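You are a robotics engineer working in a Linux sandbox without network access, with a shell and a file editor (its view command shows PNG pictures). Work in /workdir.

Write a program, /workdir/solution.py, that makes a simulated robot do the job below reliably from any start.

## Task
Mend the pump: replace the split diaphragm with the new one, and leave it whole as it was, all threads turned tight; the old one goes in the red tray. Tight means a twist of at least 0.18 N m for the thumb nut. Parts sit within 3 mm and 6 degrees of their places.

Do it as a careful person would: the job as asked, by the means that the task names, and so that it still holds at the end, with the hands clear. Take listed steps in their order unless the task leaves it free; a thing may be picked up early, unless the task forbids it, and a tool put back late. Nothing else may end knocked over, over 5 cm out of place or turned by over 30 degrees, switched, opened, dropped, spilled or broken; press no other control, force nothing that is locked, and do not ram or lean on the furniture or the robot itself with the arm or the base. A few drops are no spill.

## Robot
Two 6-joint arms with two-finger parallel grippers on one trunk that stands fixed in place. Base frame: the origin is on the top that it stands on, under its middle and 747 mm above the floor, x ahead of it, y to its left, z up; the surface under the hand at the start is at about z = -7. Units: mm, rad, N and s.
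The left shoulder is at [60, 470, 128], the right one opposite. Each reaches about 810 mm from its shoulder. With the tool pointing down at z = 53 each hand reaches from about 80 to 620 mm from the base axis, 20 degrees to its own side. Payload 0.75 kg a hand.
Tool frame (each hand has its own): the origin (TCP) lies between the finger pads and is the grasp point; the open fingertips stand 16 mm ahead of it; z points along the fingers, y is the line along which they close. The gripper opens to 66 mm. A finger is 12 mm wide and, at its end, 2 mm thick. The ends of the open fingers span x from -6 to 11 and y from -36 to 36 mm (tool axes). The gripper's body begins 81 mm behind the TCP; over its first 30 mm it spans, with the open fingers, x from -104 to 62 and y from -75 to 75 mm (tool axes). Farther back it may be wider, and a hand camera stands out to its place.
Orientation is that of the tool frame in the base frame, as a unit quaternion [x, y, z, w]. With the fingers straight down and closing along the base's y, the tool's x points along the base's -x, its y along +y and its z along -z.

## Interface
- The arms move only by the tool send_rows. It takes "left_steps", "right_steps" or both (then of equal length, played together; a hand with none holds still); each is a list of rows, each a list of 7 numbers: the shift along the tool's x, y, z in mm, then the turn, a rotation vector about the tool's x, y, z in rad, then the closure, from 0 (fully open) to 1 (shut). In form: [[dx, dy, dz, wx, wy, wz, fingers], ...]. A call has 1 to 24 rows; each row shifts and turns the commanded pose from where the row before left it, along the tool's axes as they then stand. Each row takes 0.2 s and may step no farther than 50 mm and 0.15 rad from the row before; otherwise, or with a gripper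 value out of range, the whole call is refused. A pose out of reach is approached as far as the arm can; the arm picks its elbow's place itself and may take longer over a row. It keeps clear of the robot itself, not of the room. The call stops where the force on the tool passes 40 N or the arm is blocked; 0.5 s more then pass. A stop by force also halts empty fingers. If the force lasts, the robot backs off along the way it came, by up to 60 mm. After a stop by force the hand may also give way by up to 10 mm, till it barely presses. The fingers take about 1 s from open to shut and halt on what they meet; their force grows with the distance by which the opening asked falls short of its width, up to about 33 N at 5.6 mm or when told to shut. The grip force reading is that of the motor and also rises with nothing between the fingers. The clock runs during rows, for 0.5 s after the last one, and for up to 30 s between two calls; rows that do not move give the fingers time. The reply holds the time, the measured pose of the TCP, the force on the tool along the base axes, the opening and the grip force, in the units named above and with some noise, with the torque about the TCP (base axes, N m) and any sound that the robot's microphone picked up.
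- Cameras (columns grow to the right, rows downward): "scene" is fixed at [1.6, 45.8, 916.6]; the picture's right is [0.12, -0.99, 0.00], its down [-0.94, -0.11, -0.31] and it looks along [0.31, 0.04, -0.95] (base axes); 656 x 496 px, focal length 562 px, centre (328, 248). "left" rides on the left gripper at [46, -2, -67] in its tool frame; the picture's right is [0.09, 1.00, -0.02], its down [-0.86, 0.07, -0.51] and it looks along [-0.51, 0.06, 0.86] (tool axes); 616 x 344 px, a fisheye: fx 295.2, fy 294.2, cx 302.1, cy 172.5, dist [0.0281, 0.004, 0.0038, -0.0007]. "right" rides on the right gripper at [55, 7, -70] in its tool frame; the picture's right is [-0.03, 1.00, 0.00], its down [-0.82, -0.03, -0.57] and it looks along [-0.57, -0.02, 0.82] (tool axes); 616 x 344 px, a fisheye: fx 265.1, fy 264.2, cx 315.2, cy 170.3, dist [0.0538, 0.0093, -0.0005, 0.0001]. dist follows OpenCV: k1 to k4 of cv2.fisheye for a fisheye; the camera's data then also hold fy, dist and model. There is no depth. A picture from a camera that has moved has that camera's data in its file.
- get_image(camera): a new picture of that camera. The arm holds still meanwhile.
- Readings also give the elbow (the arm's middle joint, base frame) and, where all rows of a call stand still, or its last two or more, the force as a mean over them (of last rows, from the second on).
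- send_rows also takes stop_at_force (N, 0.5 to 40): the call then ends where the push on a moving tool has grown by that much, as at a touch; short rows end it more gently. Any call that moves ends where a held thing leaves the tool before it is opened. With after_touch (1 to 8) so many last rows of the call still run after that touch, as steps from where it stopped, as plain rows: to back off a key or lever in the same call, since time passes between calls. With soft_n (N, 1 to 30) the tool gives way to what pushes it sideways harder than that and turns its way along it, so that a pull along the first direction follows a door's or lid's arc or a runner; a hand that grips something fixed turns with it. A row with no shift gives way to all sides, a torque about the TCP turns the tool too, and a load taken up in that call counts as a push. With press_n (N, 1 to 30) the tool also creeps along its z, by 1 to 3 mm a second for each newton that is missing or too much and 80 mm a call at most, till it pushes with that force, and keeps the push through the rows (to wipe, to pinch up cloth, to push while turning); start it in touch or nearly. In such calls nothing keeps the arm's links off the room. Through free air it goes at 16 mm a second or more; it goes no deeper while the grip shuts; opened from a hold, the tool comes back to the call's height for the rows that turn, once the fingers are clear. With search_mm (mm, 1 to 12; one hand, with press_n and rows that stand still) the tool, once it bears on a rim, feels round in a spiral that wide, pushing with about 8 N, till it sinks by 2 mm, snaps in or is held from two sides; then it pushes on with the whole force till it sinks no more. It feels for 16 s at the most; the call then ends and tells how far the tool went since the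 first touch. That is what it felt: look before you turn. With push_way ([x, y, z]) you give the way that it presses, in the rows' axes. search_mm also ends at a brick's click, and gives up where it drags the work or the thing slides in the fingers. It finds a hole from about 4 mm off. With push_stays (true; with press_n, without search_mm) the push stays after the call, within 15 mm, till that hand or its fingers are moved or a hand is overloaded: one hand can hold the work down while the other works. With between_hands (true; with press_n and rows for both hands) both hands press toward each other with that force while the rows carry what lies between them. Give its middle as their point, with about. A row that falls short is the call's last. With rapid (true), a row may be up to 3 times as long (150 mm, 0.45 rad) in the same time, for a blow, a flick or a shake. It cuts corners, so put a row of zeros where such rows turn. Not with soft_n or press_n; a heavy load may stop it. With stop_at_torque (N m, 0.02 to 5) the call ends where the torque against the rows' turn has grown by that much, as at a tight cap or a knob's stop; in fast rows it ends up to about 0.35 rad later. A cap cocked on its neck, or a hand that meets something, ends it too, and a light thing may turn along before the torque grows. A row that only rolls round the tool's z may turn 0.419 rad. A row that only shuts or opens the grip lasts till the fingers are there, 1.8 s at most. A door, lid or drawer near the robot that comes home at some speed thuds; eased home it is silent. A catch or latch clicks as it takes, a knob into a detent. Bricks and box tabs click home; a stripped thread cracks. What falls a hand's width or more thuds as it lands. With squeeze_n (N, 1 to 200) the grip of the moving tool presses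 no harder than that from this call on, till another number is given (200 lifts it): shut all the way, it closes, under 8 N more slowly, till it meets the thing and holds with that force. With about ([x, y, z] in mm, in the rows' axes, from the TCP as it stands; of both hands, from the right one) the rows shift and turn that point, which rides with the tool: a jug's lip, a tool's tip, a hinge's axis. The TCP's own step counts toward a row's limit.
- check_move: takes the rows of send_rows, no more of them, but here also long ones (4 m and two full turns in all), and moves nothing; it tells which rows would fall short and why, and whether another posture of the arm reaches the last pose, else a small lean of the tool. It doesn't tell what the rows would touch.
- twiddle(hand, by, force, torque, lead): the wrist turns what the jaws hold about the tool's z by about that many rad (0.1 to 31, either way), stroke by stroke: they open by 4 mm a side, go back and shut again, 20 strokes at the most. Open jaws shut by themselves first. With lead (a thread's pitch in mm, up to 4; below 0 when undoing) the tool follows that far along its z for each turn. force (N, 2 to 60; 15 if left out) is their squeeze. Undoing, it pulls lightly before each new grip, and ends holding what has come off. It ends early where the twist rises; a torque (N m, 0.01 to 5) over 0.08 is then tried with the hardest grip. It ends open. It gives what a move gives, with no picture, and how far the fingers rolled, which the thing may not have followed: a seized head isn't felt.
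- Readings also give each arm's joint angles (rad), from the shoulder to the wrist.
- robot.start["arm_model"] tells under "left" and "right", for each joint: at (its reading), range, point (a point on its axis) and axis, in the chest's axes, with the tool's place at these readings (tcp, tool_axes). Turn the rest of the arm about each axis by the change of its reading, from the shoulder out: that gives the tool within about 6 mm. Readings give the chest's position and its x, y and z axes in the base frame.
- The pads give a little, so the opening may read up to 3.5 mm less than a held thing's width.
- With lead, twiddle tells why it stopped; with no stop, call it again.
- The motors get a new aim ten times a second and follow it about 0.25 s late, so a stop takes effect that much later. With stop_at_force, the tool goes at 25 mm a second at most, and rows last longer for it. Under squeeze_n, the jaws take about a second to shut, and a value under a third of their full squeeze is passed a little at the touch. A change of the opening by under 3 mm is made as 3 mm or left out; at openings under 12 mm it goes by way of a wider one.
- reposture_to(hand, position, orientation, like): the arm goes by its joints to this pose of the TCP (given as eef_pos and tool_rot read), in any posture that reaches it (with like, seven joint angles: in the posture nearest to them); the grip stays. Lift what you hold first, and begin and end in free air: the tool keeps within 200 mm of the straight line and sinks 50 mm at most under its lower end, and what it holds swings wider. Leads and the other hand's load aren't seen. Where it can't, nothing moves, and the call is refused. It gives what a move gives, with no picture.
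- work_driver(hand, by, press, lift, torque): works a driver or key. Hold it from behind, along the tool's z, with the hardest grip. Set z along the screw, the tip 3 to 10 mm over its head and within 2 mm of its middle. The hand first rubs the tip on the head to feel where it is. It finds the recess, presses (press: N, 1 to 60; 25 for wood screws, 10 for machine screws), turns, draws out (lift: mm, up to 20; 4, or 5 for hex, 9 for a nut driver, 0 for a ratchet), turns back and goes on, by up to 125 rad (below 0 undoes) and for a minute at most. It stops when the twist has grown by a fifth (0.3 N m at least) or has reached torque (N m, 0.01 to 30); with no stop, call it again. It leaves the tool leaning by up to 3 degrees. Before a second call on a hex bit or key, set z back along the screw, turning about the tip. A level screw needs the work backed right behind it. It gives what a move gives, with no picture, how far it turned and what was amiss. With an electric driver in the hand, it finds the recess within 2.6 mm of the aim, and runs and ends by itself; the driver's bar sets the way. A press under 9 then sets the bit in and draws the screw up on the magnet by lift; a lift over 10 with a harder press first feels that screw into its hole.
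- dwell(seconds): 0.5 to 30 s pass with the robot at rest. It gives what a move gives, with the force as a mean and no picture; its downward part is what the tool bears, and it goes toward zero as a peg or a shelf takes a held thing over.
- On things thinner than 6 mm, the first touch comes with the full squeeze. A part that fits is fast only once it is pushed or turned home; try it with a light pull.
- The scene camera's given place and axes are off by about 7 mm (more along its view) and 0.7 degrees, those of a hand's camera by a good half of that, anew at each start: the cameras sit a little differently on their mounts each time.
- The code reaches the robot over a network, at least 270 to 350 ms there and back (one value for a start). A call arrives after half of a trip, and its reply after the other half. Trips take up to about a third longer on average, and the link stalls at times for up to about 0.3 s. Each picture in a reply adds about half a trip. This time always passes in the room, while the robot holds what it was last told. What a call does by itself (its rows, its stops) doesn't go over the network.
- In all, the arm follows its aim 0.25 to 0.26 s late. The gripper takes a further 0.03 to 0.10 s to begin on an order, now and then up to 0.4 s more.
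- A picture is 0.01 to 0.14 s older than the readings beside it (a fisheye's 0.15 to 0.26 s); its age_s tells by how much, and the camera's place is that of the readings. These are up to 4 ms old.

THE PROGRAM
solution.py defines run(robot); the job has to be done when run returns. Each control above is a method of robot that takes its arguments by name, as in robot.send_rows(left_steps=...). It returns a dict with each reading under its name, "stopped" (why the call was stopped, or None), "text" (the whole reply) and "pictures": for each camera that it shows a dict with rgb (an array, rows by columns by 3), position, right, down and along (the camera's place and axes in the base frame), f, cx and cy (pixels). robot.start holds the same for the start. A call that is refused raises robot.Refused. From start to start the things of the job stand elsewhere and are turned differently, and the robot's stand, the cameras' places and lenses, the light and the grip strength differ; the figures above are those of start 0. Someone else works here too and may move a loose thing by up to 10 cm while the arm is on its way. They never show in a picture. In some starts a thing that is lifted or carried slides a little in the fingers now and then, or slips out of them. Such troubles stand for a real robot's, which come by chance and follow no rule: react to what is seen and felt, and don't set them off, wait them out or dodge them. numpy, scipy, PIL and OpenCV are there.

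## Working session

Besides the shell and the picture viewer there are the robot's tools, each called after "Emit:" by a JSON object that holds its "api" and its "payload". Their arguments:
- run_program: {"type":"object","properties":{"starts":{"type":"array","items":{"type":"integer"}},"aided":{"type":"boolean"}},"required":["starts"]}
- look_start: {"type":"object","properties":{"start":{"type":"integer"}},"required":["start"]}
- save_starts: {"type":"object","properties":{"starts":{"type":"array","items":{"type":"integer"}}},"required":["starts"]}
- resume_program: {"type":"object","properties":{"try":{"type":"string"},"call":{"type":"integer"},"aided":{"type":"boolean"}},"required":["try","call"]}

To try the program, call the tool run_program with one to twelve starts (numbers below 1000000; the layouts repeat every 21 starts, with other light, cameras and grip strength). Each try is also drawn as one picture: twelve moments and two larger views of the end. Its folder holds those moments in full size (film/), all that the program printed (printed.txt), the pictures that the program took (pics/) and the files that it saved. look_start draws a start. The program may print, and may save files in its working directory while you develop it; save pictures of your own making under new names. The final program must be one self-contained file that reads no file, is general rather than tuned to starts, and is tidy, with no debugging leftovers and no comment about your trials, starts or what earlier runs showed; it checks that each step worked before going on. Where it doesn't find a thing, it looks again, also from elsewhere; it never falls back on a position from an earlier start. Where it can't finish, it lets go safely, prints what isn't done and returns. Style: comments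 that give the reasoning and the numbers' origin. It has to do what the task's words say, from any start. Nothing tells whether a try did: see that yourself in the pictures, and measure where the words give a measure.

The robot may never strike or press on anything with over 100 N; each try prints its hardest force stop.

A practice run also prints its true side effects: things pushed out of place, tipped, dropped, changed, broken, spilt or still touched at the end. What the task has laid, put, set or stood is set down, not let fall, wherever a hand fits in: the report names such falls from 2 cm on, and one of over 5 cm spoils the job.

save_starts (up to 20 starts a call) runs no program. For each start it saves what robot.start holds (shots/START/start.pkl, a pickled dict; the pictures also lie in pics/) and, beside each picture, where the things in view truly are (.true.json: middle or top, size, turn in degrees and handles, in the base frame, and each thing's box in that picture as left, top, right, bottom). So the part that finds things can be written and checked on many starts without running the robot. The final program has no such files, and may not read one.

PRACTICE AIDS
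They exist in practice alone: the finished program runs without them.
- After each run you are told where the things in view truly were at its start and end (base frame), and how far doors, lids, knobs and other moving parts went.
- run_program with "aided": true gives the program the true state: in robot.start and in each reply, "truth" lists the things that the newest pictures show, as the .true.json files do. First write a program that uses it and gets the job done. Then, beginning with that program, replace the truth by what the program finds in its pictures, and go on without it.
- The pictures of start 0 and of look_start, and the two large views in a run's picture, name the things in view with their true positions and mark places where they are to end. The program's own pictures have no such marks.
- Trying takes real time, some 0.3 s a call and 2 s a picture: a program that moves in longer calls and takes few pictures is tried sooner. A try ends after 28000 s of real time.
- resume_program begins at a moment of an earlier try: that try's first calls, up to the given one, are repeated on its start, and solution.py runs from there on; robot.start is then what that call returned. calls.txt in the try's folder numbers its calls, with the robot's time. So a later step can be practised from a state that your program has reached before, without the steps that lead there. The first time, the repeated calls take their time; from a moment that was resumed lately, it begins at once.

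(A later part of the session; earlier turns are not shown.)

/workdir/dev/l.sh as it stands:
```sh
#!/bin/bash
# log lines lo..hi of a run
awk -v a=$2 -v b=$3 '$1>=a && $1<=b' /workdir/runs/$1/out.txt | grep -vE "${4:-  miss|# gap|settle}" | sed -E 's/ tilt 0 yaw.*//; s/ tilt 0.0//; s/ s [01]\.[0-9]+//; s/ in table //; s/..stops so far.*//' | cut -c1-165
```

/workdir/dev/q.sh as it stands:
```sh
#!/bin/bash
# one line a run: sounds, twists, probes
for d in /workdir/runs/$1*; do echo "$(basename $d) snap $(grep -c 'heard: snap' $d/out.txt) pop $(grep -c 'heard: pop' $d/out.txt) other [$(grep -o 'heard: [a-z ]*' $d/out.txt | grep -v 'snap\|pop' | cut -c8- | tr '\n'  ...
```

Emit:
{"api": "run_program", "payload": {"starts": [651,652,653,654,655,656,657,658,659,642,673,680], "aided": false}}

```text
start 651: the program ran to its end; ended at 1660 s after 759 calls; force stops 0; side effects: none; picture: runs/065_start651/film.png
truly, at the start (base frame, mm): air pump middle [225.0, 37.0, 27.0], turned -74.0 degrees; pump cover middle [226.0, 32.0, 27.0], turned -74.0 degrees; new diaphragm middle [301.0, 301.0, 4.0], turned 143.0 degrees; thumb nut middle [208.0, 93.0, 57.0], turned -32.0 degrees; thumb nut middle [244.0, -30.0, 58.0], turned -79.0 degrees; scrap top [379.0, -33.0, -3.0], turned 60.0 degrees; red tray middle [379.0, -33.0, 3.0], turned 60.0 degrees; spares board middle [410.0, 329.0, -3.0], turned -56.0 degrees; air pump leaflet middle [590.0, 83.0, 126.0], turned -101.0 degrees; teal t-shirt middle [295.0, -407.0, 28.0], its own corners (two of the hem, then the upper outer ends) [[305.0, -471.0, -6.0], [271.0, -411.0, -6.0], [329.0, -307.0, -6.0], [338.0, -393.0, -6.0]], the middle of its top edge [319.0, -397.0, 70.0], 17% lying open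; orange towel middle [527.0, 546.0, 14.0], its own corners [[438.0, 576.0, -6.0], [459.0, 478.0, -6.0], [515.0, 425.0, -4.0], [633.0, 597.0, -6.0]], 23% lying open
truly, at the end (base frame, mm): air pump middle [220.0, 44.0, 27.0], turned -76.0 degrees; pump cover middle [221.0, 39.0, 27.0], turned -77.0 degrees; thumb nut middle [207.0, 101.0, 56.0], turned -164.0 degrees; thumb nut middle [237.0, -23.0, 56.0], turned 174.0 degrees; split diaphragm middle [372.0, -30.0, 7.0], turned -105.0 degrees; scrap top [378.0, -32.0, -3.0], turned 61.0 degrees; teal t-shirt middle [295.0, -407.0, 28.0], its own corners (two of the hem, then the upper outer ends) [[305.0, -471.0, -6.0], [271.0, -411.0, -6.0], [329.0, -307.0, -6.0], [338.0, -393.0, -6.0]], the middle of its top edge [319.0, -397.0, 70.0], 17% lying open; orange towel middle [527.0, 546.0, 14.0], its own corners [[438.0, 576.0, -6.0], [459.0, 478.0, -6.0], [515.0, 425.0, -4.0], [633.0, 597.0, -6.0]], 23% lying open; spares board middle [410.0, 329.0, -3.0], turned -56.0 degrees; temple leaflet middle [153.0, -945.0, 126.0], turned -103.0 degrees; sponge filter leaflet middle [352.0, -992.0, 126.0], turned -103.0 degrees
The pump is mended, both nuts are tight, and the old diaphragm is in the tray.

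start 652: the program ran to its end; ended at 2252 s after 994 calls; force stops 0; side effects: none; picture: runs/065_start652/film.png
truly, at the start (base frame, mm): air pump middle [193.0, 204.0, 32.0], turned -52.0 degrees; pump cover middle [197.0, 199.0, 33.0], turned -52.0 degrees; new diaphragm middle [204.0, 479.0, 8.0], turned 135.0 degrees; thumb nut middle [156.0, 252.0, 63.0], turned 58.0 degrees; thumb nut middle [238.0, 147.0, 65.0], turned 143.0 degrees; scrap top [213.0, -28.0, 1.0], turned 173.0 degrees; teal t-shirt middle [290.0, -323.0, 32.0], its own corners (two of the hem, then the upper outer ends) [[311.0, -385.0, -2.0], [267.0, -331.0, -2.0], [307.0, -218.0, -2.0], [331.0, -301.0, -2.0]], the middle of its top edge [313.0, -309.0, 74.0], 17% lying open; spares board middle [309.0, 401.0, 1.0], turned -122.0 degrees; orange towel middle [356.0, 656.0, 18.0], its own corners [[263.0, 670.0, -2.0], [300.0, 578.0, -2.0], [364.0, 535.0, 0.0], [452.0, 724.0, -2.0]], 23% lying open; air pump leaflet middle [472.0, 240.0, 130.0], turned -103.0 degrees; sponge filter leaflet middle [447.0, -890.0, 130.0], turned -93.0 degrees
truly, at the end (base frame, mm): air pump middle [195.0, 204.0, 32.0], turned -53.0 degrees; pump cover middle [198.0, 201.0, 33.0], turned -53.0 degrees; thumb nut middle [158.0, 253.0, 63.0], turned -106.0 degrees; thumb nut middle [239.0, 146.0, 63.0], turned -22.0 degrees; split diaphragm middle [212.0, -29.0, 12.0], turned -159.0 degrees; scrap top [212.0, -27.0, 1.0], turned 173.0 degrees; orange towel middle [356.0, 656.0, 18.0], its own corners [[263.0, 670.0, -2.0], [300.0, 578.0, -2.0], [364.0, 535.0, 0.0], [452.0, 724.0, -2.0]], 23% lying open; spares board middle [309.0, 401.0, 1.0], turned -122.0 degrees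; teal t-shirt middle [290.0, -323.0, 32.0], its own corners (two of the hem, then the upper outer ends) [[311.0, -385.0, -2.0], [267.0, -331.0, -2.0], [307.0, -218.0, -2.0], [331.0, -301.0, -2.0]], the middle of its top edge [313.0, -309.0, 73.0], 17% lying open; temple leaflet middle [243.0, -878.0, 130.0], turned -93.0 degrees; sponge filter leaflet middle [447.0, -890.0, 130.0], turned -93.0 degrees; air pump leaflet middle [472.0, 240.0, 130.0], turned -103.0 degrees
The pump is mended, both nuts are tight, and the old diaphragm is in the tray.

start 653: the program ran to its end; ended at 1586 s after 742 calls; force stops 0; side effects: none; picture: runs/065_start653/film.png
truly, at the start (base frame, mm): 
truly, at the end (base frame, mm): 
The pump is mended, both nuts are tight, and the old diaphragm is in the tray.

start 654: the program ran to its end; ended at 1640 s after 732 calls; force stops 0; side effects: none; picture: runs/065_start654/film.png
truly, at the start (base frame, mm): air pump middle [290.0, 70.0, 28.0], turned -164.0 degrees; pump cover middle [284.0, 69.0, 28.0], turned -164.0 degrees; new diaphragm middle [310.0, 224.0, 5.0], turned 176.0 degrees; thumb nut middle [346.0, 86.0, 58.0], turned -70.0 degrees; thumb nut middle [223.0, 51.0, 58.0], turned 131.0 degrees; scrap top [299.0, -142.0, -2.0], turned -5.0 degrees; red tray middle [299.0, -142.0, 4.0], turned -5.0 degrees; air pump leaflet middle [522.0, -106.0, 127.0], turned -105.0 degrees; spares board middle [503.0, 204.0, -2.0], turned 46.0 degrees
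truly, at the end (base frame, mm): air pump middle [287.0, 76.0, 28.0], turned -159.0 degrees; pump cover middle [283.0, 74.0, 28.0], turned -159.0 degrees; thumb nut middle [342.0, 97.0, 57.0], turned 14.0 degrees; thumb nut middle [222.0, 52.0, 57.0], turned -29.0 degrees; split diaphragm middle [286.0, -138.0, 8.0], turned -114.0 degrees; scrap top [299.0, -143.0, -2.0], turned -5.0 degrees; teal t-shirt middle [308.0, -492.0, 29.0], its own corners (two of the hem, then the upper outer ends) [[321.0, -555.0, -5.0], [284.0, -497.0, -5.0], [340.0, -390.0, -5.0], [352.0, -476.0, -5.0]], the middle of its top edge [333.0, -480.0, 71.0], 17% lying open; orange towel middle [509.0, 469.0, 15.0], its own corners [[420.0, 495.0, -5.0], [443.0, 399.0, -5.0], [501.0, 348.0, -3.0], [614.0, 523.0, -5.0]], 23% lying open
The pump is mended, both nuts are tight, and the old diaphragm is in the tray.

start 655: the program ran to its end; ended at 1811 s after 810 calls; force stops 0; side effects: none; picture: runs/065_start655/film.png
truly, at the start (base frame, mm): air pump middle [333.0, 75.0, 33.0], turned -81.0 degrees; pump cover middle [334.0, 68.0, 34.0], turned -81.0 degrees; new diaphragm middle [366.0, 321.0, 14.0], turned 157.0 degrees; thumb nut middle [323.0, 139.0, 67.0], turned 104.0 degrees; thumb nut middle [345.0, -3.0, 69.0], turned -66.0 degrees; scrap top [386.0, -107.0, -1.0], turned -65.0 degrees; red tray middle [386.0, -107.0, 6.0], turned -65.0 degrees; air pump leaflet middle [522.0, 223.0, 128.0], turned -81.0 degrees; spares board middle [309.0, 310.0, 0.0], turned -64.0 degrees; teal t-shirt middle [446.0, -388.0, 31.0], its own corners (two of the hem, then the upper outer ends) [[482.0, -442.0, -3.0], [426.0, -402.0, -3.0], [437.0, -282.0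, -3.0], [480.0, -357.0, -3.0]], the middle of its top edge [464.0, -369.0, 72.0], 17% lying open
truly, at the end (base frame, mm): air pump middle [326.0, 77.0, 33.0], turned -82.0 degrees; pump cover middle [326.0, 71.0, 34.0], turned -82.0 degrees; thumb nut middle [317.0, 141.0, 67.0], turned -115.0 degrees; thumb nut middle [337.0, -1.0, 67.0], turned 174.0 degrees; split diaphragm middle [377.0, -89.0, 11.0], turned -35.0 degrees; scrap top [385.0, -106.0, -1.0], turned -65.0 degrees; orange towel middle [269.0, 577.0, 17.0], its own corners [[177.0, 568.0, -3.0], [234.0, 487.0, -4.0], [308.0, 462.0, -2.0], [346.0, 667.0, -4.0]], 23% lying open; teal t-shirt middle [446.0, -388.0, 31.0], its own corners (two of the hem, then the upper outer ends) [[482.0, -442.0, -3.0], [426.0, -402.0, -3.0], [437.0, -282.0, -3.0], [480.0, -357.0, -3.0]], the middle of its top edge [464.0, -369.0, 72.0], 17% lying open; spares board middle [308.0, 310.0, 0.0], turned -64.0 degrees
The pump is mended, both nuts are tight, and the old diaphragm is in the tray.

start 656: the program ran to its end; ended at 1668 s after 755 calls; force stops 0; side effects: none; picture: runs/065_start656/film.png
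truly, at the start (base frame, mm): air pump middle [341.0, 102.0, 32.0], turned -87.0 degrees; pump cover middle [341.0, 96.0, 32.0], turned -87.0 degrees; new diaphragm middle [243.0, 258.0, 18.0], turned -120.0 degrees; thumb nut middle [338.0, 159.0, 62.0], turned 1.0 degrees; thumb nut middle [345.0, 33.0, 61.0], turned -87.0 degrees; scrap top [310.0, -89.0, 2.0], turned -39.0 degrees; red tray middle [310.0, -89.0, 9.0], turned -39.0 degrees; air pump leaflet middle [547.0, 4.0, 131.0], turned -69.0 degrees; spares board middle [225.0, 289.0, 3.0], turned -95.0 degrees; orange towel middle [306.0, 533.0, 19.0], its own corners [[213.0, 524.0, -1.0], [271.0, 443.0, -1.0], [344.0, 418.0, 1.0], [382.0, 623.0, -1.0]], 23% lying open; teal t-shirt middle [487.0, -431.0, 33.0], its own corners (two of the hem, then the upper outer ends) [[523.0, -485.0, 0.0], [467.0, -445.0, 0.0], [477.0, -325.0, 0.0], [521.0, -400.0, -1.0]], the middle of its top edge [505.0, -412.0, 75.0], 17% lying open
truly, at the end (base frame, mm): air pump middle [340.0, 101.0, 32.0], turned -87.0 degrees; pump cover middle [341.0, 96.0, 32.0], turned -87.0 degrees; thumb nut middle [336.0, 158.0, 61.0], turned 52.0 degrees; thumb nut middle [344.0, 32.0, 61.0], turned 170.0 degrees; split diaphragm middle [302.0, -84.0, 13.0], turned -62.0 degrees; scrap top [309.0, -89.0, 2.0], turned -39.0 degrees; orange towel middle [306.0, 533.0, 19.0], its own corners [[213.0, 524.0, -1.0], [271.0, 443.0, -1.0], [344.0, 418.0, 1.0], [382.0, 623.0, -1.0]], 23% lying open; teal t-shirt middle [487.0, -431.0, 33.0], its own corners (two of the hem, then the upper outer ends) [[523.0, -485.0, 0.0], [467.0, -445.0, 0.0], [477.0, -325.0, 0.0], [521.0, -400.0, -1.0]], the middle of its top edge [505.0, -412.0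, 75.0], 17% lying open; spares board middle [225.0, 289.0, 3.0], turned -95.0 degrees
615 the far nut is not where it was
The pump is mended, both nuts are tight, and the old diaphragm is in the tray.

start 657: the program ran to its end; ended at 1498 s after 675 calls; force stops 0; side effects: none; picture: runs/065_start657/film.png
truly, at the start (base frame, mm): 
truly, at the end (base frame, mm): 
The pump is mended, both nuts are tight, and the old diaphragm is in the tray.

start 658: the program ran to its end; ended at 1739 s after 798 calls; force stops 0; side effects: none; picture: runs/065_start658/film.png
truly, at the start (base frame, mm): air pump middle [265.0, 68.0, 27.0], turned -103.0 degrees; pump cover middle [263.0, 62.0, 27.0], turned -103.0 degrees; new diaphragm middle [302.0, 238.0, 4.0], turned -36.0 degrees; thumb nut middle [278.0, 125.0, 57.0], turned -103.0 degrees; thumb nut middle [249.0, 0.0, 58.0], turned -40.0 degrees; scrap top [281.0, -104.0, -3.0], turned -86.0 degrees; air pump leaflet middle [467.0, -25.0, 126.0], turned -96.0 degrees; red tray middle [281.0, -104.0, 3.0], turned -86.0 degrees; spares board middle [204.0, 292.0, -3.0], turned -75.0 degrees; teal t-shirt middle [288.0, -443.0, 28.0], its own corners (two of the hem, then the upper outer ends) [[312.0, -503.0, -6.0], [266.0, -452.0, -6.0], [300.0, -337.0, -6.0], [328.0, -419.0, -6.0]], the middle of its top edge [310.0, -427.0, 70.0], 17% lying open; orange towel middle [306.0, 538.0, 14.0], its own corners [[213.0, 548.0, -6.0], [254.0, 458.0, -6.0], [321.0, 418.0, -4.0], [399.0, 612.0, -6.0]], 23% lying open
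truly, at the end (base frame, mm): air pump middle [258.0, 78.0, 27.0], turned -102.0 degrees; pump cover middle [257.0, 73.0, 27.0], turned -102.0 degrees; thumb nut middle [269.0, 135.0, 57.0], turned 97.0 degrees; thumb nut middle [243.0, 9.0, 57.0], turned 94.0 degrees; split diaphragm middle [281.0, -100.0, 7.0], turned 52.0 degrees; scrap top [281.0, -104.0, -3.0], turned -86.0 degrees; orange towel middle [306.0, 538.0, 14.0], its own corners [[213.0, 548.0, -6.0], [254.0, 458.0, -6.0], [321.0, 418.0, -4.0], [399.0, 612.0, -6.0]], 23% lying open; teal t-shirt middle [288.0, -443.0, 28.0], its own corners (two of the hem, then the upper outer ends) [[312.0, -503.0, -6.0], [266.0, -452.0, -6.0], [300.0, -337.0, -6.0], [328.0, -419.0, -6.0]], the middle of its top edge [310.0, -427.0, 70.0], 17% lying open; spares board middle [204.0, 292.0, -3.0], turned -75.0 degrees; temple leaflet middle [268.0, -999.0, 126.0], turned -91.0 degrees
The pump is mended, both nuts are tight, and the old diaphragm is in the tray.

start 659: the program ran to its end; ended at 1420 s after 628 calls; force stops 1, the hardest at 40 N; side effects: none; picture: runs/065_start659/film.png
truly, at the start (base frame, mm): air pump middle [332.0, 339.0, 25.0], turned -95.0 degrees; pump cover middle [331.0, 333.0, 26.0], turned -95.0 degrees; new diaphragm middle [185.0, 330.0, 11.0], turned -173.0 degrees; thumb nut middle [337.0, 397.0, 55.0], turned -95.0 degrees; thumb nut middle [326.0, 270.0, 56.0], turned -163.0 degrees; scrap top [229.0, 9.0, -4.0], turned 56.0 degrees; teal t-shirt middle [251.0, -331.0, 27.0], its own corners (two of the hem, then the upper outer ends) [[273.0, -392.0, -7.0], [228.0, -339.0, -7.0], [268.0, -226.0, -7.0], [292.0, -309.0, -7.0]], the middle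 of its top edge [274.0, -316.0, 69.0], 17% lying open; spares board middle [211.0, 354.0, -4.0], turned -90.0 degrees; air pump leaflet middle [467.0, 138.0, 125.0], turned -96.0 degrees; red tray middle [229.0, 9.0, 2.0], turned 56.0 degrees; sponge filter leaflet middle [411.0, -897.0, 125.0], turned -93.0 degrees
truly, at the end (base frame, mm): air pump middle [188.0, 136.0, 25.0], turned -148.0 degrees; pump cover middle [183.0, 133.0, 26.0], turned -149.0 degrees; thumb nut middle [238.0, 167.0, 61.0], turned 166.0 degrees; thumb nut middle [187.0, 265.0, -2.0], turned -168.0 degrees; split diaphragm middle [235.0, 5.0, 6.0], turned 56.0 degrees; scrap top [229.0, 9.0, -4.0], turned 56.0 degrees; orange towel middle [313.0, 648.0, 13.0], its own corners [[220.0, 662.0, -7.0], [257.0, 570.0, -7.0], [322.0, 527.0, -5.0], [409.0, 717.0, -7.0]], 23% lying open; teal t-shirt middle [251.0, -331.0, 27.0], its own corners (two of the hem, then the upper outer ends) [[273.0, -392.0, -7.0], [228.0, -339.0, -7.0], [268.0, -226.0, -7.0], [292.0, -309.0, -7.0]], the middle of its top edge [274.0, -316.0, 69.0], 17% lying open; spares board middle [211.0, 354.0, -4.0], turned -90.0 degrees; temple leaflet middle [206.0, -886.0, 125.0], turned -93.0 degrees; sponge filter leaflet middle [411.0, -897.0, 125.0], turned -93.0 degrees
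312 the right hand has run into something or lost its grip
587 the right hand finds no clear way
596 the right hand finds no clear way
604 the right hand finds no clear way
612 the right hand finds no clear way
620 the right hand finds no clear way
Could not screw the near nut tight: the right hand finds no clear way.
Not done: screw the near nut tight; screw the far nut tight; put the pump back

start 642: the program ran to its end; ended at 1751 s after 834 calls; force stops 0; side effects: none; picture: runs/065_start642/film.png
truly, at the start (base frame, mm): air pump middle [269.0, 51.0, 38.0], turned -11.0 degrees; pump cover middle [275.0, 49.0, 38.0], turned -11.0 degrees; new diaphragm middle [265.0, 330.0, 20.0], turned -111.0 degrees; thumb nut middle [204.0, 63.0, 71.0], turned -11.0 degrees; thumb nut middle [346.0, 36.0, 72.0], turned -167.0 degrees; scrap top [237.0, -82.0, 4.0], turned -74.0 degrees; red tray middle [237.0, -82.0, 11.0], turned -74.0 degrees; air pump leaflet middle [488.0, 203.0, 132.0], turned -94.0 degrees; spares board middle [275.0, 359.0, 4.0], turned -115.0 degrees; teal t-shirt middle [324.0, -380.0, 35.0], its own corners (two of the hem, then the upper outer ends) [[346.0, -441.0, 1.0], [301.0, -389.0, 1.0], [340.0, -275.0, 1.0], [364.0, -358.0, 1.0]], the middle of its top edge [346.0, -366.0, 76.0], 17% lying open
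truly, at the end (base frame, mm): air pump middle [266.0, 59.0, 38.0], turned -16.0 degrees; pump cover middle [271.0, 57.0, 38.0], turned -17.0 degrees; thumb nut middle [203.0, 78.0, 71.0], turned -100.0 degrees; thumb nut middle [342.0, 37.0, 71.0], turned 14.0 degrees; split diaphragm middle [241.0, -77.0, 16.0], turned 149.0 degrees; scrap top [237.0, -82.0, 4.0], turned -74.0 degrees; orange towel middle [378.0, 598.0, 21.0], its own corners [[283.0, 612.0, 0.0], [329.0, 515.0, 0.0], [386.0, 479.0, 2.0], [478.0, 675.0, 1.0]], 24% lying open; teal t-shirt middle [324.0, -380.0, 35.0], its own corners (two of the hem, then the upper outer ends) [[346.0, -441.0, 1.0], [301.0, -389.0, 1.0], [340.0, -275.0, 1.0], [364.0, -358.0, 1.0]], the middle of its top edge [346.0, -366.0, 76.0], 17% lying open; spares board middle [275.0, 359.0, 4.0], turned -115.0 degrees; temple leaflet middle [285.0, -935.0, 132.0], turned -92.0 degrees; sponge filter leaflet middle [490.0, -944.0, 132.0], turned -92.0 degrees
388 the old diaphragm does not come down on the table
The pump is mended, both nuts are tight, and the old diaphragm is in the tray.

start 673: the program ran to its end; ended at 1655 s after 771 calls; force stops 0; side effects: none; picture: runs/065_start673/film.png
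truly, at the start (base frame, mm): air pump middle [193.0, 204.0, 32.0], turned -52.0 degrees; pump cover middle [197.0, 199.0, 33.0], turned -52.0 degrees; new diaphragm middle [204.0, 479.0, 8.0], turned 135.0 degrees; thumb nut middle [156.0, 252.0, 63.0], turned 58.0 degrees; thumb nut middle [238.0, 146.0, 65.0], turned 143.0 degrees; scrap top [213.0, -28.0, 1.0], turned 173.0 degrees; red tray middle [213.0, -28.0, 7.0], turned 173.0 degrees; spares board middle [309.0, 401.0, 1.0], turned -122.0 degrees; orange towel middle [356.0, 655.0, 18.0], its own corners [[264.0, 670.0, -2.0], [300.0, 577.0, -2.0], [365.0, 535.0, 0.0], [452.0, 724.0, -2.0]], 23% lying open; air pump leaflet middle [472.0, 240.0, 130.0], turned -103.0 degrees; teal t-shirt middle [290.0, -323.0, 32.0], its own corners (two of the hem, then the upper outer ends) [[311.0, -385.0, -2.0], [267.0, -331.0, -2.0], [307.0, -219.0, -2.0], [331.0, -301.0, -2.0]], the middle of its top edge [313.0, -309.0, 74.0], 17% lying open
truly, at the end (base frame, mm): air pump middle [192.0, 205.0, 32.0], turned -54.0 degrees; pump cover middle [196.0, 200.0, 33.0], turned -54.0 degrees; thumb nut middle [156.0, 254.0, 63.0], turned -71.0 degrees; thumb nut middle [235.0, 146.0, 63.0], turned 169.0 degrees; split diaphragm middle [218.0, -32.0, 12.0], turned -128.0 degrees; scrap top [213.0, -28.0, 1.0], turned 173.0 degrees; orange towel middle [356.0, 655.0, 18.0], its own corners [[264.0, 670.0, -2.0], [300.0, 577.0, -2.0], [365.0, 535.0, 0.0], [452.0, 724.0, -2.0]], 23% lying open; spares board middle [309.0, 401.0, 1.0], turned -122.0 degrees; teal t-shirt middle [290.0, -323.0, 32.0], its own corners (two of the hem, then the upper outer ends) [[311.0, -385.0, -2.0], [267.0, -331.0, -2.0], [307.0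, -219.0, -2.0], [331.0, -301.0, -2.0]], the middle of its top edge [313.0, -309.0, 74.0], 17% lying open; temple leaflet middle [243.0, -878.0, 130.0], turned -93.0 degrees; sponge filter leaflet middle [447.0, -890.0, 130.0], turned -93.0 degrees; air pump leaflet middle [472.0, 240.0, 130.0], turned -103.0 degrees
627 the left hand has run into something or lost its grip
The pump is mended, both nuts are tight, and the old diaphragm is in the tray.

start 680: the program ran to its end; ended at 1739 s after 840 calls; force stops 0; side effects: none; picture: runs/065_start680/film.png
truly, at the start (base frame, mm): air pump middle [332.0, 339.0, 25.0], turned -95.0 degrees; pump cover middle [331.0, 333.0, 26.0], turned -95.0 degrees; new diaphragm middle [185.0, 330.0, 11.0], turned -173.0 degrees; thumb nut middle [337.0, 397.0, 55.0], turned -95.0 degrees; thumb nut middle [326.0, 270.0, 56.0], turned -163.0 degrees; scrap top [229.0, 9.0, -4.0], turned 56.0 degrees; teal t-shirt middle [251.0, -331.0, 27.0], its own corners (two of the hem, then the upper outer ends) [[273.0, -392.0, -7.0], [228.0, -339.0, -7.0], [268.0, -226.0, -7.0], [292.0, -309.0, -7.0]], the middle of its top edge [274.0, -316.0, 69.0], 17% lying open; spares board middle [211.0, 354.0, -4.0], turned -90.0 degrees; orange towel middle [313.0, 648.0, 13.0], its own corners [[220.0, 662.0, -7.0], [257.0, 570.0, -7.0], [322.0, 527.0, -5.0], [409.0, 717.0, -7.0]], 23% lying open; air pump leaflet middle [467.0, 138.0, 125.0], turned -96.0 degrees; sponge filter leaflet middle [411.0, -897.0, 125.0], turned -93.0 degrees
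truly, at the end (base frame, mm): air pump middle [328.0, 336.0, 25.0], turned -94.0 degrees; pump cover middle [328.0, 332.0, 26.0], turned -94.0 degrees; thumb nut middle [332.0, 394.0, 55.0], turned -110.0 degrees; thumb nut middle [322.0, 267.0, 55.0], turned -127.0 degrees; split diaphragm middle [228.0, 8.0, 6.0], turned 59.0 degrees; scrap top [229.0, 10.0, -4.0], turned 56.0 degrees; orange towel middle [313.0, 648.0, 13.0], its own corners [[220.0, 662.0, -7.0], [257.0, 570.0, -7.0], [322.0, 527.0, -5.0], [409.0, 717.0, -7.0]], 23% lying open; teal t-shirt middle [251.0, -331.0, 27.0], its own corners (two of the hem, then the upper outer ends) [[273.0, -392.0, -7.0], [228.0, -339.0, -7.0], [268.0, -226.0, -7.0], [292.0, -309.0, -7.0]], the middle of its top edge [274.0, -316.0, 69.0], 17% lying open; spares board middle [211.0, 354.0, -4.0], turned -90.0 degrees; temple leaflet middle [206.0, -886.0, 125.0], turned -93.0 degrees; sponge filter leaflet middle [411.0, -897.0, 125.0], turned -93.0 degrees
The pump is mended, both nuts are tight, and the old diaphragm is in the tray.
```

```bash
cd /workdir; bash dev/q.sh 065; bash dev/l.sh 065_start659 300 320 | cut -c1-200; echo; bash dev/l.sh 065_start659 578 596 "  miss|# gap|settle|see "| cut -c1-150
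```

```text
065_start642 snap 2 pop 2 other [] probes 6  tight 0.39 1.09; tight 0.38 0.17;
065_start651 snap 2 pop 2 other [] probes 6  tight 0.33 0.15; tight 0.34 1.0;
065_start652 snap 2 pop 2 other [] probes 6  skid [-0.6 0.1 -0.8]; proud 0.51; tight 0.36 0.5; tight 0.36 0.03;
065_start653 snap 2 pop 2 other [] probes 6  tight 0.33 -0.42; tight 0.39 0.36;
065_start654 snap 2 pop 2 other [] probes 7  tight 0.34 0.31; tight 0.34 0.38;
065_start655 snap 2 pop 2 other [] probes 6  skid [-0.4 0.5 0.5]; proud 0.71; tight 0.34 -0.08; tight 0.39 0.44;
065_start656 snap 2 pop 2 other [] probes 6  tight 0.33 0.94; tight 0.45 0.19;
065_start657 snap 2 pop 2 other [] probes 6  tight 0.36 -0.42; tight 0.37 0.91;
065_start658 snap 2 pop 2 other [] probes 7  tight 0.34 -0.44; tight 0.4 0.7;
065_start659 snap 3 pop 3 other [] probes 5  skid [-0.3 0.1 0.1]; proud 0.36;
065_start673 snap 2 pop 2 other [] probes 6  tight 0.34 0.57; tight 0.34 0.26;
065_start680 snap 2 pop 2 other [] probes 6  skid [-0.5 -0.2 -0.2]; proud 1.28; tight 0.33 0.77; tight 0.39 0.2;
300    see pump 0.82 |u| 0.8 at [187.5 126.3  -6.5] yaw -158.7 
301 675.9s r move<reach_for 6 [179.7 120.7  47.8] F [-0.4  1.5  1.7] Mz -0.15 w 0.0   
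302 677.7s r move<hold_for 5 [180.  119.8  47.3] F [ 1.8  5.3 -0.5] Mz 0.02 w 0.0   
303 679.6s r press<hold_for 5 [180.6 119.1  47.1] F [ 1.1 13.  16.2] Mz 0.25 w 0.0   
304 681.6s l open<reach_for 2 [259.7 578.4 224.4] F [5.6 1.9 2.5] Mz 0.02 w 31.0 hold 18.4  
305 685.5s l go<reach_for 15 [267.5 160.3 105.1] F [-4.3  3.8 -1.3] Mz 0.05 w 31.0 hold 17.9  
306    see pump 0.75 |u| 0.6 at [187.5 126.2  -6.6] yaw -158.2 
307 688.1s l move<reach_for 6 [245.1 150.9  67.8] F [ 3.  -2.1  2.2] Mz -0.16 w 31.0 hold 18.4  
308    see pump 0.79 |u| 0.8 at [187.6 126.1  -6.6] yaw -157.9 
309 690.7s l move<reach_for 6 [234.7 145.7  50. ] F [ 2.3 -1.4  1.3] Mz -0.08 w 31.0 hold 17.9  
310 692.4s l open<pinch 2 [235.  145.4  49.9] F [ 2.9 -2.5  2.4] Mz -0.23 w 13.9 hold 18.0  
311 694.6s l move<lift 7 [233.5 146.3  51.9] F [ -2.   -3.2 -17.5] Mz 0.23 w 13.9 hold 19.1  
312 696.4s r press<lift 5 [178.3 117.6  46.4] F [-0.5  6.4  3.1] Mz -0.14 w 0.0  stopped in row 5 (right hand): the force on the tool passed its limit at 40 N (the r
312 # FAILED the right hand has run into something or lost its grip
313 697.8s l open<free_hands 2 [232.7 146.4  55.8] F [-2.8  2.4  2. ] Mz -0.04 w 29.9   
314 700.3s l move<back_off 8 [262.7 158.5 103.6] F [-2.5  1.5 -5.4] Mz 0.12 w 29.9   
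315 702.7s r move<back_off 8 [151.8 100.5 102.3] F [ 0.7  7.5 -1.4] Mz 0.13 w 0.0   
316 708.4s r go<rest 24 [ 342.1 -232.2  176.7] F [6.6 8.  1.3] Mz 0.04 w 0.0   
317 712.8s r go<rest 18 [ 262.3 -581.7  222.8] F [ 5.2 -3.1  2. ] Mz -0.03 w 0.0   
318 714.5s l open<looks_at 2 [262.8 158.5 103.8] F [-1.2  0.6 -3.1] Mz 0.12 w 65.9   
319 717.8s l go<views 12 [218.5 143.  138.8] F [ 4.1 -7.2  1.4] Mz 0.03 w 65.9   

578 1279.2s l home_in<line_up 8 [236.5 167.   83.1] F [ 2.4 -3.2  2.2] Mz -0.03 w 21.4   
579 1281.7s l home_in<line_up 8 [235.5 166.   81.8] F [-1.   0.7  0.7] Mz 0.01 w 21.4   
580 1284.1s l home_in<line_up 8 [237.4 165.9  82.6] F [ 0.4 -0.9  0.1] Mz 0.04 w 21.6   
581 # probe (0, 0) [-68.4   0.8  75.1]
582 1286.5s l sink<insert 5 [236.9 166.1  76.2] F [-1.1  1.2  3.7] Mz 0.0 w 21.6   
582 # sunk [-68.1  -0.1  -3.9]
583 1288.4s l press<let_go 5 [236.9 166.1  76.2] F [ 0.1 -0.6  0. ] Mz 0.04 w 21.4   
584 1289.8s l open<let_go 2 [236.8 166.   76.2] F [ 1.2 -1.1  1.1] Mz 0.0 w 39.5   
585 1292.3s l move<back_off 8 [237.1 164.9 135.2] F [ 1.  -1.2 -2.3] Mz -0.02 w 39.5   
585 # team near nut left 55.61 32.95 3.93 0.0 0.55 [52.4 11.2 57.1]
585 # team near nut left 55.61 32.95 3.93 0.0 0.55 [52.4 11.2 57.1]
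586 1301.5s l go<rest 23 [260.6 579.2 222.6] F [ 2.   1.9 -0.4] Mz 0.03 w 39.5   
587 1302.8s r open<reach_for 2 [ 261.6 -575.7  240.6] F [ 2.7 -0.8  0.6] Mz -0.01 w 0.0   
587 # FAILED the right hand finds no clear way
588 1304.7s l open<looks_at 2 [260.6 579.3 222.6] F [4.2 2.4 1.4] Mz 0.03 w 65.4   
589 1308.2s l go<views 13 [228.7 175.6 146.8] F [-2.6  3.9 -1.4] Mz 0.03 w 65.4   
591 1312.7s l go<views 15 [229.9 161.3 148.5] F [-3.1  8.4 -3.3] Mz 0.0 w 65.4   
593 1316.3s l go<views 11 [253.7 137.8 153.6] F [-5.3  8.5 -4. ] Mz 0.01 w 65.4   
594 # on pins near nut 0.92 [-68.3  -0.1  67.7]
594 # team near nut left 55.61 30.12 3.93 0.0 0.55 [52.4 11.2 57. ]
594 # team near nut left 55.61 30.12 3.93 0.0 0.55 [52.4 11.2 57. ]
595 1327.1s l go<rest 24 [256.4 579.  233.7] F [4.  2.4 1. ] Mz 0.01 w 65.4   
596 1328.3s r open<reach_for 2 [ 261.4 -575.7  240.7] F [ 3.  -0.2 -1. ] Mz 0.0 w 0.0   
596 # FAILED the right hand finds no clear way
```

```bash
cd /workdir && bash dev/l.sh 065_start642 378 392 | cut -c1-150; echo; bash dev/l.sh 065_start673 625 628 | cut -c1-200; grep -E "^[0-9]+ [0-9.]+s l " runs/065_start642/out.txt | awk '{ if (match($0,/\[[^]]*\]/)) { s=substr($0,RSTART+1,RLENGTH-2); split(s,a," "); if (a[2]>380 && a[3]<130) print $1,$4,s } }' | head -12; grep "# place" runs/065_start642/out.txt
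```

```text
378 828.6s r press<back_off 5 [324.8  40.2  69.1] F [5.3 6.2 0.9] Mz 0.05 w 0.0   
379 831.0s r move<back_off 8 [344.2  16.1 121.3] F [-4.6 -5.2 -4.6] Mz -0.12 w 0.0   
379 ## STEP 9 put the old diaphragm in the tray t 831.0 cpu 72
380 833.1s r open<looks_at 2 [344.4  16.3 121.7] F [ 0.6  0.1 -2.1] Mz -0.09 w 66.0   
381 835.2s r go<views 6 [267.5 -59.  152.9] F [ 6.  10.5  1.7] Mz 0.0 w 66.0   
382 # search 0.83 [234. -74.] -78.0
383 841.9s r go<rest 24 [ 352.6 -337.8  202. ] F [8.9 3.8 1.7] Mz -0.02 w 66.0   
384 846.3s r go<rest 18 [ 260.  -579.3  233.8] F [ 4.6 -2.8  1.5] Mz 0.04 w 66.0   
385 848.9s l go<set_down 9 [226.5 -78.1 122. ] F [-1.9 14.4 -2.9] Mz -0.06 w 5.1   
386    see old diaphragm 1.49 |u| 1.2 at [233.5 -77.3  93.8] yaw -168.0 tilt 0.7 in left [-8.8  0.  27.4] 
387 852.6s l move<set_down 11 [228.1 -80.3  46.5] F [ 1.3 -1.8  2. ] Mz 0.05 w 5.1   
388 854.5s l sink<touch_down 5 [228.6 -81.3  44.8] F [-2.6 20.2  0. ] Mz -0.13 w 5.1   
388 # FAILED the old diaphragm does not come down on the table
389 856.0s l move<draw_clear 3 [228.9 -83.3  58. ] F [-0.1 -1.8 -1.2] Mz -0.02 w 5.1   
391 862.5s l go<set_down 24 [134.6  63.8  77.7] F [  3.5 -12.8  -0.6] Mz -0.06 w 5.1   
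392 865.0s l go<set_down 8 [121.9  82.9  58.7] F [-0.6  1.2  1.6] Mz 0.05 w 5.1   

625 1336.9s l move<reach_for 6 [268.2 242.8  15.5] F [ 1.1 -0.7  1.3] Mz 0.0 w 41.0   
626 1338.6s l open<pinch 2 [269.3 243.1  15.5] F [ 1.7 -1.2  2.8] Mz 0.01 w 23.4   
627 1342.0s l move<lift 11 [270.1 243.3  38.5] F [ 1.7 -2.1  0.6] Mz -0.04 w 0.0  stopped in row 11 (left hand): the held thing left the tool; the commanded pose is 
627 # FAILED the left hand has run into something or lost its grip
628 1344.5s l move<back_off 8 [269.9 243.8  97.3] F [ 0.   0.1 -4.3] Mz 0.04 w 0.0   
46 go<views 243.1 385.5 122.3
290 go<set_down 244.  582.2 126.9
292 move<set_down 249.5 581.1  55.9
293 sink<touch_down 249.8 579.9  53.5
294 sink<touch_down 251.  580.2  53.3
295 press<set_down 251.1 580.2  53.2
296 open<set_down 252.6 579.1  53.2
297 move<back_off 249.8 580.9  95.7
299 open<look_inside 251.8 579.8  95.7
529 go<reach_for 316.7 487.2 124.5
530 go<reach_for 252.8 572.6 123.1
532 move<reach_for 252.4 575.2  73.7
161 # place [170.  186.   -1.5] 0.0
270 # place [116.    0.   -0.9] 0.0
291 # place [248.  582.   -1.1] 0.0
328 # place [128.  144.   -1.1] 0.01
349 # place [224.  264.   -1.1] 0.0
393 # place [116.   84.   -1.1] 0.0
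```

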